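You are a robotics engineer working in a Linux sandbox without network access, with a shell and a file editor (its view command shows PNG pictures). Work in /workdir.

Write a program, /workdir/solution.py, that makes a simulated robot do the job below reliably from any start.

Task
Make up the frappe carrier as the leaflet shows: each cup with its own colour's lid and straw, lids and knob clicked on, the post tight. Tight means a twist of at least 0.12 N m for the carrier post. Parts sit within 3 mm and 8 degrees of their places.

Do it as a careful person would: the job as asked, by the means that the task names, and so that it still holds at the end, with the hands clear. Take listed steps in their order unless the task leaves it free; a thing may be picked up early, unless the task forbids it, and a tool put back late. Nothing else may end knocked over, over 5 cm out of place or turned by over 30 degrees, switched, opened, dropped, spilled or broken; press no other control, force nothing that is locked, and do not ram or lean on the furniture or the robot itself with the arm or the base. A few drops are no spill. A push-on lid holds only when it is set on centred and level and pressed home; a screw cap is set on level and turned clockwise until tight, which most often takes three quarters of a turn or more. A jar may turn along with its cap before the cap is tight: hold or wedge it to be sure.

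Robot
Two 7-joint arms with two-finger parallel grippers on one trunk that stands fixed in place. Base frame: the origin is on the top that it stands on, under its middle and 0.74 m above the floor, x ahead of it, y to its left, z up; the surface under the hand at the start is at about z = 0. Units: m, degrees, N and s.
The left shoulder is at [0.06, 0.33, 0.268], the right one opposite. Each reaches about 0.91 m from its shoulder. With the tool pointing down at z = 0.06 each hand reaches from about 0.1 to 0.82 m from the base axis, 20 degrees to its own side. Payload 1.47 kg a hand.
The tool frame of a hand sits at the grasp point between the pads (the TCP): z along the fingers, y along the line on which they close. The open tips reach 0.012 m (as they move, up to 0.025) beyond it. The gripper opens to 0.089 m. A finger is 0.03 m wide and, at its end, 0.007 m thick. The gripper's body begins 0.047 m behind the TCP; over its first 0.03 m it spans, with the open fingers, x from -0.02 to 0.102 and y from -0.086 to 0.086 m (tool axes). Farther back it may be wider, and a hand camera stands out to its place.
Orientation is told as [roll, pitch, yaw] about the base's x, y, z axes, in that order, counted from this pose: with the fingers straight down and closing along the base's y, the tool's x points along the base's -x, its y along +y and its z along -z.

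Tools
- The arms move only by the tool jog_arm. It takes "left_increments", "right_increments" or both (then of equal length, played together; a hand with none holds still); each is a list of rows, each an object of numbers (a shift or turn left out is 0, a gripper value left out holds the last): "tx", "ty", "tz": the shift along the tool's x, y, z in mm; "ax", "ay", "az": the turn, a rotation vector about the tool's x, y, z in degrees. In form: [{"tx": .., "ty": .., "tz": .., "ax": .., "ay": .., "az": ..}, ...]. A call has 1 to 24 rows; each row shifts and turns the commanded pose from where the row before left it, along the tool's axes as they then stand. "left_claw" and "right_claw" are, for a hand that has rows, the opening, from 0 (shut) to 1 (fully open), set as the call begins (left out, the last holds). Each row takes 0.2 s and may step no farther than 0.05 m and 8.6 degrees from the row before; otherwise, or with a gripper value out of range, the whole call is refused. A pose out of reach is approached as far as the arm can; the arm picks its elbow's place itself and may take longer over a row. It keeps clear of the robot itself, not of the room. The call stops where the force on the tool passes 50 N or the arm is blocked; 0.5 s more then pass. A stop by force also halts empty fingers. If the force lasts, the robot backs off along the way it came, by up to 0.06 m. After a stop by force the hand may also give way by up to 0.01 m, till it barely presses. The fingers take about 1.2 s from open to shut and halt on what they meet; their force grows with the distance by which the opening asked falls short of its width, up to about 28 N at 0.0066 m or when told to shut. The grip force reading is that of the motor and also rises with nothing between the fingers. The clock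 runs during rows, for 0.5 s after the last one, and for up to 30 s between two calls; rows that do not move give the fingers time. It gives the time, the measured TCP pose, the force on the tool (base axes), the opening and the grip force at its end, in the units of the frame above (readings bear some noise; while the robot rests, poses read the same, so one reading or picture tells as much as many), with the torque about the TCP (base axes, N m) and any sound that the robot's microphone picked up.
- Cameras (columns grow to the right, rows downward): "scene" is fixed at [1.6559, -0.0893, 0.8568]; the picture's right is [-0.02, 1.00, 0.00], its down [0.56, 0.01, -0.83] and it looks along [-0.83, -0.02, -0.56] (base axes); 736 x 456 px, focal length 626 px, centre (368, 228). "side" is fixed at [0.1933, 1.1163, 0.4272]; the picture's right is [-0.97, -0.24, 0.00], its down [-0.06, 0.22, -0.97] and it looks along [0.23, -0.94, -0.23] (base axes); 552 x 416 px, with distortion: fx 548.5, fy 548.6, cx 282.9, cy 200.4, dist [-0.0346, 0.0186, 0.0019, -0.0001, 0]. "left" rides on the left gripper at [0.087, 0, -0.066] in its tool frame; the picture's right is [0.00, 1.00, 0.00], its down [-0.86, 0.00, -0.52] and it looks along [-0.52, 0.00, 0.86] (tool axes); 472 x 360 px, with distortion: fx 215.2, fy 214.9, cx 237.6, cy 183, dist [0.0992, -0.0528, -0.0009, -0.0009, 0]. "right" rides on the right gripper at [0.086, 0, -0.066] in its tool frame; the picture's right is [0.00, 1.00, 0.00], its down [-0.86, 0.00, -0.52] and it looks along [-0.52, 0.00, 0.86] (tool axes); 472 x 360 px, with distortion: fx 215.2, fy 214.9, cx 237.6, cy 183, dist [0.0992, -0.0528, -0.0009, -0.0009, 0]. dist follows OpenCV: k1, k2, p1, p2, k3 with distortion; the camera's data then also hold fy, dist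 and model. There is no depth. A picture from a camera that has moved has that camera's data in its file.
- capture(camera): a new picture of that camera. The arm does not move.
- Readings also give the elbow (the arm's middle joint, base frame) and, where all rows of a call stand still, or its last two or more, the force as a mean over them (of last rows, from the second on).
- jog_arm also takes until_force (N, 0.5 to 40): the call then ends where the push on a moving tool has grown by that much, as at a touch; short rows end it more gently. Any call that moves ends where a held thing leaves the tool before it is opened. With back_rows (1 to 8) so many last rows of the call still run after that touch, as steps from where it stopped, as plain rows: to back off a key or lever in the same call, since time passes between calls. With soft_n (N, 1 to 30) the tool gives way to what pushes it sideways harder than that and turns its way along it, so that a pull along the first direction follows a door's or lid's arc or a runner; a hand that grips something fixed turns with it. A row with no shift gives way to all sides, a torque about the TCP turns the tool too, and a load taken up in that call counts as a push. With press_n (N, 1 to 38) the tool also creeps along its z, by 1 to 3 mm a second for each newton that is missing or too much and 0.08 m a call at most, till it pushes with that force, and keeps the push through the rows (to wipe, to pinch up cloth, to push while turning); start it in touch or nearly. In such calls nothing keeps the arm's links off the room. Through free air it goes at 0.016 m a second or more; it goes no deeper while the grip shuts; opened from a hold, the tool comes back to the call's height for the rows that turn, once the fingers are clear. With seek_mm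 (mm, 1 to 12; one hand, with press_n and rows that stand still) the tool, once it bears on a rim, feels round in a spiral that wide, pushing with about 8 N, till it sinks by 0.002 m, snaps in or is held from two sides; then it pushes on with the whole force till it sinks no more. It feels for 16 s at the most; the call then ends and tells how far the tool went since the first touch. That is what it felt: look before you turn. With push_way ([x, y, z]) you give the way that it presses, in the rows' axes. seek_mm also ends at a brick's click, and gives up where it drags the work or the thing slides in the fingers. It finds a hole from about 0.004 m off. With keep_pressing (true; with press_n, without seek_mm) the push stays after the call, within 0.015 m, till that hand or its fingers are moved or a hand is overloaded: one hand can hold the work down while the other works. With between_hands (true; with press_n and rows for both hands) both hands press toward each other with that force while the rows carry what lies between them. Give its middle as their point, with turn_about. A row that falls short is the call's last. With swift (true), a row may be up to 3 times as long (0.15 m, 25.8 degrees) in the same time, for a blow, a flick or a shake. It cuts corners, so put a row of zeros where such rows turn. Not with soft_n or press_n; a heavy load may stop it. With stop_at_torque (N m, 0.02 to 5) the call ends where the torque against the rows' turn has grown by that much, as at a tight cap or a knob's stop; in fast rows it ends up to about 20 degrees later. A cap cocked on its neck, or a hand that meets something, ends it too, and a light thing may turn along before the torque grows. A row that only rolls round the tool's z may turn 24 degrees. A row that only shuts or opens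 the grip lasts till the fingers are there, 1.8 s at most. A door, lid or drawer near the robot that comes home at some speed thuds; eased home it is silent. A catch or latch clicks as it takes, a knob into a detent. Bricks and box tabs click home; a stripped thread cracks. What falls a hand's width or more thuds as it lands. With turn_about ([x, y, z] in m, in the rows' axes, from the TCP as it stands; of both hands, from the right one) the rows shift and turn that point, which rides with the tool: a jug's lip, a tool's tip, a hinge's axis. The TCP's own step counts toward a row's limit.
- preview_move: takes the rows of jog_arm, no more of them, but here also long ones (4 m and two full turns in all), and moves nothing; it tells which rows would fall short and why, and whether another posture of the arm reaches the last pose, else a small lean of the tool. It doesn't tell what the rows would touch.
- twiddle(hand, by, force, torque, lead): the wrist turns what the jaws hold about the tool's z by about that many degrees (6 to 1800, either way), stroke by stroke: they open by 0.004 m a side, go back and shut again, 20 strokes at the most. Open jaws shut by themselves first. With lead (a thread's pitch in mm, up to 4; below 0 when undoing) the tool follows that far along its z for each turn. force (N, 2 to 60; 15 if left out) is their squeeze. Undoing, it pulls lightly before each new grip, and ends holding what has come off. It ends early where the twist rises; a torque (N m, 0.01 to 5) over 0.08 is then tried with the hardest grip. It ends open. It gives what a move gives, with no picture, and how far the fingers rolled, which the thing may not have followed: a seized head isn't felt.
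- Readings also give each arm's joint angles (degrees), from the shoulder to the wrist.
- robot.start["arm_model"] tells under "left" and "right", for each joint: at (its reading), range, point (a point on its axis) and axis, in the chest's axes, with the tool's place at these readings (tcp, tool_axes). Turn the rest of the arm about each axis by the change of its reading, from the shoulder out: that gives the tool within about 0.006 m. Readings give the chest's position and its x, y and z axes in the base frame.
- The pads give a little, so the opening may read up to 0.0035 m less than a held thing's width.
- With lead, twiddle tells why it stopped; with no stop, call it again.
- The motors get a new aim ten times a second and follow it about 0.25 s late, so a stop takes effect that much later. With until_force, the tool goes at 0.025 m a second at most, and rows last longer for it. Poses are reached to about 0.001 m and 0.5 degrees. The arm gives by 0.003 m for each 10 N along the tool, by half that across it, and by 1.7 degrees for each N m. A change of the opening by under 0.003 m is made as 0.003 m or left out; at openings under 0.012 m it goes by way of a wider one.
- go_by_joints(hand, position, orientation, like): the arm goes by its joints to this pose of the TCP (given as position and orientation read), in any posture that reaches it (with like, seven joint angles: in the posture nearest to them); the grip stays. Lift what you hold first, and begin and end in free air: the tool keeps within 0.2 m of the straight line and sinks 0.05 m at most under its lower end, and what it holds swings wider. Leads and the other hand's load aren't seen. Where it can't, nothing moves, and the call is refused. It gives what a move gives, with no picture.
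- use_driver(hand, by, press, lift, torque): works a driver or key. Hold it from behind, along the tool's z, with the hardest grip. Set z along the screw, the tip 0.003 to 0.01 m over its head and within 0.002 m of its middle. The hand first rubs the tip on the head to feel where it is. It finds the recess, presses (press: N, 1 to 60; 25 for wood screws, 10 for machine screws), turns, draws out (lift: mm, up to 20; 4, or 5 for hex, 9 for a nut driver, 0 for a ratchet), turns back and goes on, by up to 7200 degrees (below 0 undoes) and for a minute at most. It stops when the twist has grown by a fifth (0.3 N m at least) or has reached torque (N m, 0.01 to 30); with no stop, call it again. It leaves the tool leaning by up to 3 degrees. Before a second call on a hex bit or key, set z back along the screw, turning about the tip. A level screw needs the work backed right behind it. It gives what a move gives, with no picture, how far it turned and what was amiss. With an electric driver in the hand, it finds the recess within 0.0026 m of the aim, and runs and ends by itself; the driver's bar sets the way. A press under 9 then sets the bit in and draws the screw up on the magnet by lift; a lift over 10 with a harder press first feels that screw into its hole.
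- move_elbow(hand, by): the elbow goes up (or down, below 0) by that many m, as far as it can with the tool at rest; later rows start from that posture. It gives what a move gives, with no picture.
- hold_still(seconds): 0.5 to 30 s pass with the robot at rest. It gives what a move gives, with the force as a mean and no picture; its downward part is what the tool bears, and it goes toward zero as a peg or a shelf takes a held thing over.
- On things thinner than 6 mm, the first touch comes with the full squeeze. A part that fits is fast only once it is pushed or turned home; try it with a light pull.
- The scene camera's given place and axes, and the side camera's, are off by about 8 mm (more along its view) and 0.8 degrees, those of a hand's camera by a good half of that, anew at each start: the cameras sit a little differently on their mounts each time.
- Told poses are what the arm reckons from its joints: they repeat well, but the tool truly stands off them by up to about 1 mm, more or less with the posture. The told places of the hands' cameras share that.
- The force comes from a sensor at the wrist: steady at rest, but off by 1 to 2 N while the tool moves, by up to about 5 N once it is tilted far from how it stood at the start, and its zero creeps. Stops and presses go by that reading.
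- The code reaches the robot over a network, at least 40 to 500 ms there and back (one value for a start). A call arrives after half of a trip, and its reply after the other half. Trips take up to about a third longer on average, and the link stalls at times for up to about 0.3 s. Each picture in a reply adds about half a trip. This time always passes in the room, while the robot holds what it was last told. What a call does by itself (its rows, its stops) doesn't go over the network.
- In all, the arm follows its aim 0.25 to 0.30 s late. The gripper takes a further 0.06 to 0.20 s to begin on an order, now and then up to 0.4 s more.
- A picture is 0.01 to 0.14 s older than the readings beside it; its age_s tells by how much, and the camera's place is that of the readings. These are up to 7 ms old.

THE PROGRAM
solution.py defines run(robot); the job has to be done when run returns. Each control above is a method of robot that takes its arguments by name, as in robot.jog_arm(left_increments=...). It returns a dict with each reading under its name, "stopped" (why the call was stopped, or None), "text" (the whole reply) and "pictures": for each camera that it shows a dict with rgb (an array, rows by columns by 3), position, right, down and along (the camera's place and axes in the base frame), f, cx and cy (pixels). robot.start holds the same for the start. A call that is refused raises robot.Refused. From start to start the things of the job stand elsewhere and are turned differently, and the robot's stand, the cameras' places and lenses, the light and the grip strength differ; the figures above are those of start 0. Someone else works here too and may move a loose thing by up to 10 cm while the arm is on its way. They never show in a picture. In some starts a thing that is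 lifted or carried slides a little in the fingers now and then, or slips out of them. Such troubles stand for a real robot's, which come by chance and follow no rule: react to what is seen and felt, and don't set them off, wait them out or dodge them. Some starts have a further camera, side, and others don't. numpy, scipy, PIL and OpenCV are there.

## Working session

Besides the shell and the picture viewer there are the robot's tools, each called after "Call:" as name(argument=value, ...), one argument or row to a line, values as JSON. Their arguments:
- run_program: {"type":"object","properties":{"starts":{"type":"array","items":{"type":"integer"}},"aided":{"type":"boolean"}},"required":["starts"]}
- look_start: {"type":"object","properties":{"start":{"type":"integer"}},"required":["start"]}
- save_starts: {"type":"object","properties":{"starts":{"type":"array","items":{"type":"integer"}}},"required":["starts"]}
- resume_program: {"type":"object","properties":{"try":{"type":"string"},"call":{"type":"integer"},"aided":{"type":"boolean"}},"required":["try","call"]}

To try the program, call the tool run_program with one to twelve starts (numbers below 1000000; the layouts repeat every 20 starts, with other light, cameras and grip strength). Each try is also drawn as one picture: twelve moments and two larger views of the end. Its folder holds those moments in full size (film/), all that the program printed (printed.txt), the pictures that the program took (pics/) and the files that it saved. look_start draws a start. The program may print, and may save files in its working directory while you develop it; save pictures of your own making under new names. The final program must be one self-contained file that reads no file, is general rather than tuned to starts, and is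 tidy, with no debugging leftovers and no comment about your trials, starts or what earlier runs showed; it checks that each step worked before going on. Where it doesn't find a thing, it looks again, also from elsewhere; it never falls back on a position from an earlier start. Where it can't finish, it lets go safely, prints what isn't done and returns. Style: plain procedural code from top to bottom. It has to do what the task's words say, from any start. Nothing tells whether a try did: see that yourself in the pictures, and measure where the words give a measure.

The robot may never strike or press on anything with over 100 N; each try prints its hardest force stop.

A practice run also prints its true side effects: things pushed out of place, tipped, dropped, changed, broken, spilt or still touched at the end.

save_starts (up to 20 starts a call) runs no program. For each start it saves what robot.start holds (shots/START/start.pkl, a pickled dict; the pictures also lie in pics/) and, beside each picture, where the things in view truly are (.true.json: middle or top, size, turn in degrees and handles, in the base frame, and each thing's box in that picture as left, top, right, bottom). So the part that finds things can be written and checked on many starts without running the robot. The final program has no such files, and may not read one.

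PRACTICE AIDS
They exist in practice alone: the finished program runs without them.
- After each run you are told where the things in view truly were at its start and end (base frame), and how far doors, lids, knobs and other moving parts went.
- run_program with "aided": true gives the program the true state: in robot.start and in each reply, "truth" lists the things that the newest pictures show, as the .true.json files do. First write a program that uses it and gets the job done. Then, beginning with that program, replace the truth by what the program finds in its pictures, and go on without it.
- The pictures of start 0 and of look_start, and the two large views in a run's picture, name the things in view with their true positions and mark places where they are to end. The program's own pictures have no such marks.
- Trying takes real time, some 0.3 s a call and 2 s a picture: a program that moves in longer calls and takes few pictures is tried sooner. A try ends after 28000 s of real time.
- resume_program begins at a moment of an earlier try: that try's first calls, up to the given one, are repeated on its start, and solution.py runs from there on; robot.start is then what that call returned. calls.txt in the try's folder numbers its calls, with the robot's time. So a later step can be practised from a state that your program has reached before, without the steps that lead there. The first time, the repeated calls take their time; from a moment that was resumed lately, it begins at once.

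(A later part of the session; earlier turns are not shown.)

```bash
cd /workdir; W=165 ./K 023_start136 711 790 | grep -v REVIEW | head -40; echo; W=165 ./K 023_start132 711 770 | head -30;  echo; W=165 ./K 023_start137 447 482 | head -30
```

```text
711 = m_seat 0.419 red straw p [0.506 -0.163 0.018] tilt 0.1 ERR [-0.4 1.4 -2.] tt 0 m 0.42/0.3 v163 
711 = sits True red straw p [0.506 -0.163 0.018] tilt 0.1 ERR [-0.4 1.4 -2.] tt 0 
711 = bring None red straw p [0.506 -0.163 0.018] tilt 0.1 ERR [-0.4 1.4 -2.] tt 0
711 CHECKPOINT 711 red straw
711 bring yellow straw
711 = plan ([0.295,0.065,0.164],..,0.008,0.022) yellow straw p [0.295 0.065 0.009] tilt 0.0 ERR [-0.1 0.5 -0.1] tt 0 
715 = locate True yellow straw p [0.297 0.066 0.009] tilt 0.0 ERR [1. 1. -0.1] tt 0 m 0.76/0.8 v164 
715 grip yellow straw [0.297,0.066,0.164]
719 = grip None yellow straw p [0.297 0.066 0.009] tilt 0.0 held [0.3 -0. 155.2] 0.1 ERR [1. 1. -0.1] tt 0 
724 INJECT yellow straw
725 PRINT yellow straw: the yellow straw slipped out of the fingers
726 > hold_still {'seconds': 1} [0.527,-0.079,0.397] [0.2,0.1,-164.2] gap 0.0 F [-0.2,0.4,0.9] 
742 = study True yellow straw p [0.506 -0.084 0.031] tilt 90.3 ERR [-0.8 1.8 -0.8] tt 90 m 0.71/1.0 v170
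742 = plan None yellow straw p [0.506 -0.084 0.031] tilt 90.3 ERR [-0.8 1.8 -0.8] tt 90
742 = plan None yellow straw p [0.506 -0.084 0.031] tilt 90.3 ERR [-0.8 1.8 -0.8] tt 90 
742 in_the_way yellow straw
742 = plan None yellow straw p [0.506 -0.084 0.031] tilt 90.3 ERR [-0.8 1.8 -0.8] tt 90 
742 = plan ([0.371,-0.027,0.052],..,0.008,0.022) yellow straw p [0.506 -0.084 0.031] tilt 90.3 ERR [-0.8 1.8 -0.8] tt 90 
742 = plan ([0.382,-0.059,0.060],..,0.035,0.049) pot 2 p [0.385 -0.059 0.016] tilt 0.1 ERR [-0.2 1.7 0.2] tt 0
742 = in_the_way pot 2 yellow straw p [0.506 -0.084 0.031] tilt 90.3 ERR [-0.8 1.8 -0.8] tt 90
742 = plan ([0.382,-0.059,0.060],..,0.035,0.049) pot 2 p [0.385 -0.059 0.016] tilt 0.1 ERR [-0.2 1.7 0.2] tt 0
745 = locate True pot 2 p [0.386 -0.060 0.016] tilt 0.1 ERR [0.5 0.9 0.2] tt 0 m 0.91/0.8 v171 
745 grip pot 2 [0.383,-0.060,0.060]
750 = m_grip 0.741 pot 2 p [0.386 -0.060 0.015] tilt 0.4 held [-4.4 0. 45.2] -10.1 ERR [0.5 0.7 -0.3] tt 0 m 0.74/0.8 v172 
750 = grip None pot 2 p [0.386 -0.060 0.015] tilt 0.4 held [-4.4 0. 45.2] -10.1 ERR [0.5 0.7 -0.3] tt 0 
750 = take ([0.656,-0.349,0.008],[0.0,0.0,1.0],0) pot 2 p [0.386 -0.060 0.015] tilt 0.4 held [-4.4 0. 45.2] -10.1 ERR [0.5 0.7 -0.3] tt 0
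750 set_down pot 2 ([0.656,-0.349,0.008],[0.0,0.0,1.0],0)
753 INJECT pot 2
754 PRINT yellow straw: the pot 2 slipped out of the fingers
755 > hold_still {'seconds': 1} [0.411,-0.261,0.071] [-0.2,10.0,-145.1] gap 0.0 F [-0.2,0.4,0.9] 
770 = study True pot 2 p [0.365 -0.222 -0.000] tilt 0.0 ERR [0. 1.1 -0.3] tt 0 m 0.70/1.0 v178
770 = bring None yellow straw p [0.506 -0.084 0.031] tilt 90.3 ERR [-0.8 1.8 -0.8] tt 90
770 CHECKPOINT 770 yellow straw
770 FAILED yellow straw
770 bring pot 2
770 = plan ([0.375,-0.227,0.042],..,0.035,0.049) pot 2 p [0.365 -0.222 -0.000] tilt 0.0 ERR [0. 1.1 -0.3] tt 0 
772 = locate True pot 2 p [0.364 -0.223 -0.000] tilt 0.0 ERR [-0.1 0.9 -0.3] tt 0 m 0.72/1.0 v179 
772 grip pot 2 [0.375,-0.227,0.042]
777 = m_grip 0.729 pot 2 p [0.365 -0.222 -0.000] tilt 0.8 held [-2.7 -0.2 44.7] 10.6 ERR [0.2 0.4 -0.7] tt 0 m 0.73/1.0 v180 
777 = grip None pot 2 p [0.365 -0.222 -0.000] tilt 0.8 held [-2.7 -0.2 44.7] 10.6 ERR [0.2 0.4 -0.7] tt 0 

711 = m_seat 0.704 blue lid p [0.442 -0.096 0.109] tilt 0.0 m 0.70/1.0 v157 
711 = bring None blue lid p [0.442 -0.096 0.109] tilt 0.0
711 CHECKPOINT 711 blue lid
711 bring red straw
711 FORCE aside
711 in_the_way red straw
711 = plan ([0.285,0.109,0.090],..,0.008,0.022) red straw p [0.270 0.089 0.010] tilt 0.0 ERR [-0.8 -0.4 0.1] tt 0
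711 = plan ([0.375,-0.057,0.054],..,0.035,0.049) pot 3 p [0.388 -0.058 0.016] tilt 0.3 ERR [-0.9 -0.1 0.3] tt 0
711 = in_the_way pot 3 red straw p [0.270 0.089 0.010] tilt 0.0 ERR [-0.8 -0.4 0.1] tt 0
711 = plan ([0.375,-0.057,0.054],..,0.035,0.049) pot 3 p [0.388 -0.058 0.016] tilt 0.3 ERR [-0.9 -0.1 0.3] tt 0
713 = locate True pot 3 p [0.390 -0.059 0.016] tilt 0.3 ERR [1.8 -1. 0.3] tt 0 m 0.86/0.8 v158 
713 grip pot 3 [0.378,-0.058,0.054]
718 = m_grip 0.668 pot 3 p [0.390 -0.058 0.015] tilt 0.6 held [2.2 -0. 41.9] 19.6 ERR [1.7 -0.3 -0.1] tt 0 m 0.67/0.8 v159 
718 = grip None pot 3 p [0.390 -0.058 0.015] tilt 0.6 held [2.2 -0. 41.9] 19.6 ERR [1.7 -0.3 -0.1] tt 0 
718 = take ([0.655,-0.351,0.008],[0.0,0.0,1.0],0) pot 3 p [0.390 -0.058 0.015] tilt 0.6 held [2.2 -0. 41.9] 19.6 ERR [1.7 -0.3 -0.1] tt 0
718 set_down pot 3 ([0.655,-0.351,0.008],[0.0,0.0,1.0],0)
723 = m_grip 0.750 pot 3 p [0.655 -0.351 0.027] tilt 0.7 held [3.5 -0.7 46.9] 19.0 ERR [-0.7 -2.4 -1.3] tt 1 m 0.75/1.0 v160 
734 = study True red straw p [0.270 0.089 0.009] tilt 0.0 ERR [-0.3 -0.2 -0.2] tt 0 m 0.85/0.8 v163
734 = plan ([0.285,0.110,0.090],..,0.008,0.022) red straw p [0.270 0.089 0.009] tilt 0.0 ERR [-0.3 -0.2 -0.2] tt 0
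737 = locate True red straw p [0.270 0.089 0.009] tilt 0.0 ERR [-0.9 -0.9 -0.2] tt 0 m 0.74/0.9 v164 
737 grip red straw [0.284,0.109,0.090]
741 = grip None red straw p [0.270 0.089 0.009] tilt 0.0 held [38.8 -0. 74.8] 45.0 ERR [-0.9 -0.9 -0.2] tt 0 
742 = take ([0.318,0.233,0.011],[0.489,-0.872,0.0],90) red straw p [0.270 0.088 0.050] tilt 0.3 held [38.8 -0. 74.8] 45.0 ERR [-0.6 -1.5 40.1] tt 0
742 set_down red straw ([0.318,0.233,0.011],[0.489,-0.872,0.0],90)
745 INJECT red straw
746 PRINT red straw: the red straw slipped out of the fingers
747 > hold_still {'seconds': 1} [0.335,0.145,0.134] [-8.8,-31.1,-123.6] gap 0.0 F [0.8,-0.2,0.0] 
755 REVIEW red cup 0.13/0.0 yellow cup 0.23/0.0 green cup 0.51/0.8 blue cup 0.60/0.7 red lid 0.13/0.0 yellow lid 0.13/0.0 green lid 0.42/0.7 blue lid 0.49/0.9 sugar 
762 = study True red straw p [0.394 0.130 0.012] tilt 90.0 ERR [-0.5 0.7 0.3] tt 90 m 0.84/1.0 v170
762 = bring None red straw p [0.394 0.130 0.012] tilt 90.0 ERR [-0.5 0.7 0.3] tt 90

447 = m_seat 0.817 blue cup p [0.409 -0.135 0.016] tilt 0.5 ERR [1.3 0.9 0.3] tt 0 m 0.82/0.9 v109 
447 = sits True blue cup p [0.409 -0.135 0.016] tilt 0.5 ERR [1.3 0.9 0.3] tt 0 
447 = bring None blue cup p [0.409 -0.135 0.016] tilt 0.5 ERR [1.3 0.9 0.3] tt 0
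447 CHECKPOINT 447 blue cup
447 bring red lid
447 = plan ([0.676,-0.202,0.043],..,0.025,0.039) red lid p [0.676 -0.202 0.007] tilt 0.0 
451 = locate True red lid p [0.676 -0.202 0.007] tilt 0.0 m 0.72/1.0 v110 
451 grip red lid [0.676,-0.202,0.043]
456 = m_grip 0.593 red lid p [0.676 -0.202 0.007] tilt 0.3 held [-0.5 0.5 36.] -0.5 m 0.59/0.8 v111 
456 = grip None red lid p [0.676 -0.202 0.007] tilt 0.3 held [-0.5 0.5 36.] -0.5 
460 INJECT red lid
461 PRINT red lid: the red lid slipped out of the fingers
462 > hold_still {'seconds': 1} [0.494,-0.226,0.196] [-0.1,0.7,89.5] gap 0.0 F [-0.6,-0.7,1.4] 
470 has_moved pot 4 (v112,v113,v114)
470 = has_moved True pot 4 p [0.402 -0.482 0.099] tilt 23.6 ERR [-187.4 -312. 82.2] tt 0
470 REVIEW red cup 0.74/1.8 yellow cup 0.77/2.5 green cup 0.76/2.1 blue cup 0.73/1.6 sugar tin 0.51/0.4 coffee tin 0.61/2.1 knob 0.51/1.7 post 0.62/1.1 pot 1 0.47/0.
479 = study True red lid p [0.529 -0.284 0.031] tilt 148.3 m 0.63/0.9 v117
479 = bring None red lid p [0.529 -0.284 0.031] tilt 148.3
479 CHECKPOINT 479 red lid
479 FAILED red lid
479 bring pot 4
```

```bash
cd /workdir; ls; wc -l src/*.py; cat src/a_kit.py
```

```text
K
L
__pycache__
base0.py
dev.py
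ed.py
env.sh
fake.py
geo.py
geo2.py
mk.py
pics
runs
shots
solution.py
src
start0
t1.py
tmp
tools.py
wrap.py
  284 src/a_kit.py
  351 src/b_see.py
  370 src/c_arm.py
  351 src/d_look.py
  557 src/e_job.py
 1913 total
"""Makes up the frappe carrier: post, knob, milk pots, tins, cups, lids and straws, in the leaflet's order.

Every part is a known solid of revolution. It is found by matching its outline and colour in the
hand camera's pictures, and it is looked at again before it is gripped, before it is put in, and after.
Lengths are in metres and in the base frame unless a comment says otherwise.
"""
import functools
import itertools

import cv2
import numpy as np
from scipy.spatial.transform import Rotation

UP = np.array([0.0, 0.0, 1.0])
COLOURS = ('red', 'yellow', 'green', 'blue')

# Ranges of hue, saturation and brightness; the mat counts as neutral and of brightness 1.
PAINTS = {
    'red': ((-6, 10), (0.4, 1.1), (0.15, 4)),
    'yellow': ((43, 58), (0.5, 1.1), (0.15, 4)),
    'green': ((85, 150), (0.2, 1.1), (0.15, 4)),
    'blue': ((205, 245), (0.22, 1.1), (0.15, 4)),
    'pink': ((-36, -6), (0.2, 0.42), (0.55, 1.75)),
    'brown': ((11, 25), (0.17, 0.6), (0.2, 0.9)),
    'wood': ((27, 37), (0.28, 0.58), (0.6, 2)),
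    'white': ((-90, 330), (-1, 0.18), (1.1, 4)),
    'ink': ((-90, 330), (0.28, 1.1), (0.1, 4)),
    'dark': ((-90, 330), (-1, 1.1), (-1, 0.35)),
    'grey': ((-90, 330), (-1, 0.28), (0.5, 4)),
}

# The parts in the leaflet's order, with the corners of each one's profile: radius, height, how plain that ring is
# when it is no silhouette, and the paint of the face that begins there ('own' is the part's colour).
PROFILES = {
    'post': [(0, 0, 0, 'own'), (0.01, 0, 0.5, 'own'), (0.01, 0.15, 1, 'grey'), (0.004, 0.15, 0.3, None),
             (0.004, 0.162, 0.3, None), (0, 0.162, 0, None)],
    'knob': [(0, 0, 0, 'dark'), (0.004, 0, 4, 'own'), (0.0105, 0, 0.5, 'own'), (0.0105, 0.014, 0, None), (0.018, 0.018, 0.2, 'own'),
             (0.018, 0.028, 0.2, None), (0.013, 0.033, 0.5, 'own'), (0, 0.033, 0, None)],
    'pot': [(0, 0, 0, 'own'), (0.014, 0, 0.5, 'own'), (0.0163, 0.027, 0, None), (0.0173, 0.028, 1, None),
            (0.0151, 0.028, 0.5, 'white'), (0, 0.028, 0, None)],
    'tin': [(0, 0, 0, 'own'), (0.0185, 0, 0.5, 'own'), (0.0185, 0.057, 0, None), (0.0194, 0.057, 1, 'steel'),
            (0.019, 0.068, 0.7, 'steel'), (0, 0.068, 0, None)],
    'cup': [(0, 0, 0, 'own'), (0.023, 0, 0.5, 'own'), (0.0273, 0.1, 0, None), (0.0253, 0.1, 1, 'own'),
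            (0, 0.1, 0, None)],
    'lid': [(0, 0, 0, 'own'), (0.03, 0, 0.3, None), (0.03, 0.009, 0.3, 'own'), (0.0125, 0.009, 0.3, 'own'),
            (0.0125, 0.023, 0.4, None), (0.0064, 0.023, 1, None), (0, 0.023, 0, None)],
    'straw': [(0, 0, 0, None), (0.0036, 0, 0.5, 'own'), (0.0036, 0.15, 0.3, None), (0.0028, 0.15, 0.6, None),
              (0, 0.15, 0, None)],
}
PROFILES['post top'] = [(0, 0.146, 0, None), (0.01, 0.146, 0, None), *PROFILES['post'][2:]]
SHAPES = {kind: np.array([row[:2] for row in rows], float) for kind, rows in PROFILES.items()}

# The carrier's own x points to its blue and green end, its y to the red and blue side.
CUP_WELLS = {'red': (-0.046, 0.044), 'yellow': (-0.046, -0.044), 'green': (0.046, -0.044), 'blue': (0.046, 0.044)}
TIN_WELLS = {'brown': (-0.112, 0.0), 'pink': (0.112, 0.0)}
POT_WELLS = [(-0.112, -0.056), (-0.112, 0.056), (0.112, -0.056), (0.112, 0.056)]
WELLS = [(xy, radius) for group, radius in ((CUP_WELLS.values(), 0.0253), (TIN_WELLS.values(), 0.02), (POT_WELLS, 0.0157))
         for xy in group]
WELL_FLOOR = 0.016
FLOOR = 0.002  # Thickness of the floor of a cup, and of the rack.
LID_OVERLAP = 0.0065
# Half length, half width and the height of the top of the flat things.
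SLABS = {'mat': (0.44, 0.16, 0.008), 'carrier': (0.14, 0.0825, 0.0275), 'rack': (0.073, 0.012, 0.04)}
# The leaflet: half width, length up its slope, the slope's angle and the height of its foot.
LEAFLET = (0.21, 0.297, np.radians(60), 0.01)

# Where a part may be gripped: the height on its axis, its width there, and how deep that point lies between the pads.
# The first two grips serve to put it in its place, the others only to turn it over or to get it out of a tight spot.
GRIPS = {
    'post': [(0.128, 0.02, 0.016), (0.128, 0.02, 0.007), (0.08, 0.02, 0.007), (0.03, 0.02, 0.007)],
    'knob': [(0.023, 0.036, 0.010), (0.023, 0.036, 0.006), (0.005, 0.021, 0.005)],
    'pot': [(0.0265, 0.035, 0.009), (0.0265, 0.035, 0.006), (0.005, 0.03, 0.006), (0.019, 0.035, 0.004)],
    'tin': [(0.061, 0.039, 0.014), (0.061, 0.039, 0.008), (0.032, 0.037, 0.008), (0.008, 0.037, 0.008)],
    'cup': [(0.092, 0.055, 0.012), (0.078, 0.054, 0.012), (0.05, 0.052, 0.01), (0.01, 0.048, 0.01)],
    'lid': [(0.018, 0.025, 0.007), (0.019, 0.025, 0.005), (0.0045, 0.06, 0.003)],
    'straw': [(0.138, 0.008, 0.008), (0.138, 0.008, 0.003), *[(height, 0.008, 0.003) for height in (0.11, 0.075, 0.04, 0.012)]],
}
# How far the tool may lean from a part's axis while it puts the part in its place (degrees).
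LEANS = {'post': 62, 'knob': 12, 'pot': 47, 'tin': 47, 'cup': 47, 'lid': 12, 'straw': 92}
# How a part may be left on the way, the most useful first: its tilt as it touches down, and once it has settled.
RELEASES = {
    'post': [(0, 0), (90, 90)],
    'knob': [(0, 0), (68, 68), (90, 68), (180, 180)],
    'pot': [(0, 0), (83, 83), (22, 0), (105, 83), (180, 180)],
    'tin': [(0, 0), (89, 89), (180, 180)],
    'cup': [(0, 0), (87.5, 87.5), (180, 180)],
    'lid': [(0, 0), (40, 0), (80, 0), (92, 0), (180, 180)],
    'straw': [(90, 90)],
}
FASTENED = ('post', 'knob', 'lid')
# How far off a part may be and still go into its seat, and how wide the chamfer round the seat is.
SEATS = {'post': (0.001, 0.001), 'knob': (0.0005, 0.002), 'pot': (0.0013, 0.002), 'tin': (0.0013, 0.002),
         'cup': (0.0018, 0.002), 'lid': (0.0013, 0), 'straw': (0.0019, 0)}
# The least score of a part in its place that leaves no doubt.
PLAIN = {'post': 0.55, 'knob': 0.55, 'pot': 0.7, 'tin': 0.55, 'cup': 0.65, 'lid': 0.55, 'straw': 0.4}
# The hand behind the fingers, as boxes in tool axes: palm, body, plug, camera, its stalk, wrist.
HAND = [[(-0.02, -0.052, -0.077), (0.02, 0.052, -0.047)], [(-0.0375, -0.052, -0.15), (0.0375, 0.052, -0.077)],
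        [(-0.057, -0.035, -0.118), (-0.0375, 0.035, -0.076)], [(0.07, -0.024, -0.1), (0.113, 0.024, -0.053)],
        [(0.0375, -0.015, -0.155), (0.09, 0.015, -0.085)], [(-0.042, -0.042, -0.22), (0.042, 0.042, -0.15)]]
# The robot's own mast, its foot and its padding: x, y, radius, top.
STAND = [(0.0, 0.0, 0.025, 0.9), (0.0, 0.0, 0.06, 0.1), (-0.055, 0.13, 0.075, 0.04), (-0.07, 0.12, 0.06, 0.075)]
MAKESHIFT = 6  # Holds that cost this much or more are makeshift ones.
TRIES = 4  # How often the work on one part is begun anew.
FULL_GAP = 0.089
OTHER = {'left': 'right', 'right': 'left'}
TROUBLES = (RuntimeError, ValueError)

# What is known so far. A thing is a dict: p is the middle of its foot and a its axis
# (for a flat thing, its own x); p is None while it is not known where it is.
things = {}
state = {}
random = np.random.default_rng(0)


# ---------------------------------------------------------------- geometry

def unit(v):
    return v / np.maximum(np.linalg.norm(v, axis=-1, keepdims=True), 1e-9)


def turned(vector):
    """The rotation matrices of rotation vectors."""
    vector = np.asarray(vector, float)
    return Rotation.from_rotvec(vector.reshape(-1, 3)).as_matrix().reshape(vector.shape[:-1] + (3, 3))


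def level(angle):
    """Level unit vectors with these headings."""
    angle = np.asarray(angle, float)
    return np.stack([np.cos(angle), np.sin(angle), 0 * angle], -1)


def frame(flat):
    return np.stack([flat['a'], np.cross(UP, flat['a']), UP], 1)


def on_carrier(x, y, z):
    return things['carrier']['p'] + frame(things['carrier']) @ [x, y, z]


def size(thing):
    """Greatest radius and height of a part."""
    return SHAPES[thing['kind']].max(0)


def middle(thing):
    return thing['p'] + thing['a'] * size(thing)[1] / 2


def tilt(axis):
    return np.degrees(np.arccos(np.clip(axis[..., 2], -1, 1)))


def parts():
    """The parts whose place is known."""
    return [t for t in things.values() if t['kind'] in SHAPES and t['p'] is not None]


def is_fast(thing):
    """Whether a part is in its place and fastened, or has its lid on."""
    return thing['placed'] and (thing['kind'] in FASTENED or thing['kind'] == 'cup' and things[thing['colour'] + ' lid']['placed'])


def inside(name, xy):
    """How far points lie inside the outline of a flat thing."""
    slab = things[name]
    local = np.abs((xy[..., :2] - slab['p'][:2]) @ frame(slab)[:2, :2])
    return np.minimum(SLABS[name][0] - local[..., 0], SLABS[name][1] - local[..., 1])


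def front_strip():
    """The strip of bare table along the mat's far side, as short pieces."""
    mat = things['mat']
    away = np.sign(mat['p'] @ frame(mat)[:, 1])
    piece = np.array(list(itertools.product((0, 0.1), away * (SLABS['mat'][1] + np.array([0, 0.028])), (0.004, -0.025))))
    return [mat['p'] + (piece + [x, 0, 0]) @ frame(mat).T for x in np.arange(-0.6, 0.55, 0.1)]


def rings(shape, axis, count=12):
    """Points round the corners of a profile, from the part's foot; each ring begins at its lowest point."""
    low = unit(np.cross(axis, np.cross(axis, UP + [1e-6, 0, 0])))
    angle = np.arange(count)[:, None] * 2 * np.pi / count
    spokes = np.cos(angle) * low[..., None, :] + np.sin(angle) * np.cross(axis, low)[..., None, :]
    return shape[:, 0, None, None] * spokes[..., None, :, :] + shape[:, 1, None, None] * axis[..., None, None, :]


@functools.lru_cache(None)
def piece_rims(kind, step):
    """Radius and height of both rims of each of the short pieces that make up a part."""
    shape, rims = SHAPES[kind][1:-1], []
    for low, high in zip(shape, shape[1:]):
        cuts = np.linspace(low, high, int(np.ceil((high[1] - low[1]) / step)) + 1)
        rims += [rim for pair in zip(cuts, cuts[1:]) for rim in pair]
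    return np.array(rims)


def slices(thing):
    """A part as a stack of short pieces, each given by 24 points on its two rims."""
    return thing['p'] + rings(piece_rims(thing['kind'], 0.02), thing['a']).reshape(-1, 24, 3)


def slab_corners(name):
    signs = np.array([[1, 1, 1], [1, -1, 1], [-1, -1, 1], [-1, 1, 1]])
    return things[name]['p'] + (signs * SLABS[name]) @ frame(things[name]).T


def on_leaflet(across, up):
    """Points of the leaflet's face in its own frame."""
    across, up = np.broadcast_arrays(across, up)
    return np.stack([across, up * np.cos(LEAFLET[2]), LEAFLET[3] + up * np.sin(LEAFLET[2])], -1)


def finger_reach(gap):
    """How far the finger tips reach beyond the TCP at this opening."""
    return np.sqrt(0.055 ** 2 - (gap / 2 - 0.009) ** 2) - 0.03


def finger_boxes(gap):
    """Both fingers as boxes in tool axes: tips, middles, knuckles."""
    end, y = finger_reach(gap), gap / 2
    boxes = [[(-0.015, y, end - 0.018), (0.015, y + 0.008, end)],
             [(-0.015, y, end - 0.042), (0.015, y + 0.017, end - 0.018)],
             [(-0.015, y, -0.077), (0.015, y + 0.042, end - 0.042)]]
    return np.array([np.array(box) * [1, side, 1] for box in boxes for side in (1, -1)])


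def fill(image, pixels, value):
    hull = cv2.convexHull(np.clip(np.round(pixels), -8000, 8000).astype(np.int32))
    cv2.fillConvexPoly(image, hull, float(value))


def cells(points):
    """Where points lie on a height map, whose cells are 2 mm wide."""
    return (points[..., :2] + np.float32([0.3, 1.0])) / np.float32(0.002)


def height_at(heights, points):
    """What a height map holds under rows of points."""
    return cv2.remap(heights, np.ascontiguousarray(cells(points), np.float32), None, cv2.INTER_NEAREST)


def disc(x, y, radius, height):
    return [x, y, height] + radius * level(np.arange(16) * np.pi / 8)


def height_map(skip, columns=(), leaflet_margin=0.0):
    """The height of all known things but one, and of some columns (x, y, radius, top)."""
    base = [slab_corners(name) for name in ('mat', 'carrier') if things[name]['p'] is not None]
    base += [disc(*on_carrier(*well, 0)[:2], radius, WELL_FLOOR) for well, radius in WELLS if things['carrier']['p'] is not None]
    pieces = [piece for other in parts() if other is not skip and not other['held'] for piece in slices(other)]
    pieces += [disc(*column) for column in columns] + ([slab_corners('rack')] if things['rack']['p'] is not None else [])
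    leaflet = things['leaflet']
    for up in np.linspace(0, LEAFLET[1], 40) if leaflet['p'] is not None else []:
        strip = on_leaflet(np.array([-1, 1, 1, -1]) * LEAFLET[0], [up, up, LEAFLET[1] + 0.01, LEAFLET[1] + 0.01])
        strip[:, 2] = strip[0, 2] + leaflet_margin
        pieces.append(leaflet['p'] + strip @ frame(leaflet).T)
    layers = np.zeros((2, 900, 750), np.float32)
    for layer, group in zip(layers, (base, sorted(pieces, key=lambda piece: piece[:, 2].max()))):
        for piece in group:
            fill(layer, cells(piece), piece[:, 2].max())
    return layers.max(0)


def relief(thing, slim=1):
    """The height of what a thing could rest on, drawn slimmer by so many cells so that it may also lean against it."""
    return cv2.erode(height_map(thing, leaflet_margin=-0.008), np.ones((2 * slim + 1,) * 2, np.uint8))


def rest(thing, xy, axes, floor):
    """The foot points of a thing that rests on a height map with these axes and its middle over these points."""
    if thing['kind'] not in SHAPES:
        return np.column_stack([xy, np.zeros(len(xy))])
    foot = xy - axes[:, :2] * size(thing)[1] / 2
    rims = rings(np.unique(piece_rims(thing['kind'], 0.011), axis=0), axes, 4).reshape(len(xy), -1, 3)
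    height = (height_at(floor, foot[:, None] + rims[..., :2]) - rims[..., 2]).max(1)
    racked = (thing['kind'] == 'straw') & (axes[:, 2] > 0.98)
    return np.column_stack([foot, np.where(racked, SLABS['mat'][2] + FLOOR, height)])


def would_tip(thing, xy, axes, floor):
    """In which of these resting poses a part would sink by leaning more or less."""
    half, steeper = size(thing)[1] / 2, unit(np.cross(axes, np.cross(UP, axes)))
    now, *others = [rest(thing, xy, a, floor)[:, 2] + half * a[:, 2] for a in (unit(axes + k * steeper) for k in (0, 0.2, -0.2))]
    return (np.minimum(*others) < now - 0.012 * np.hypot(size(thing)[0], half)) & (tilt(axes) > 10)
```

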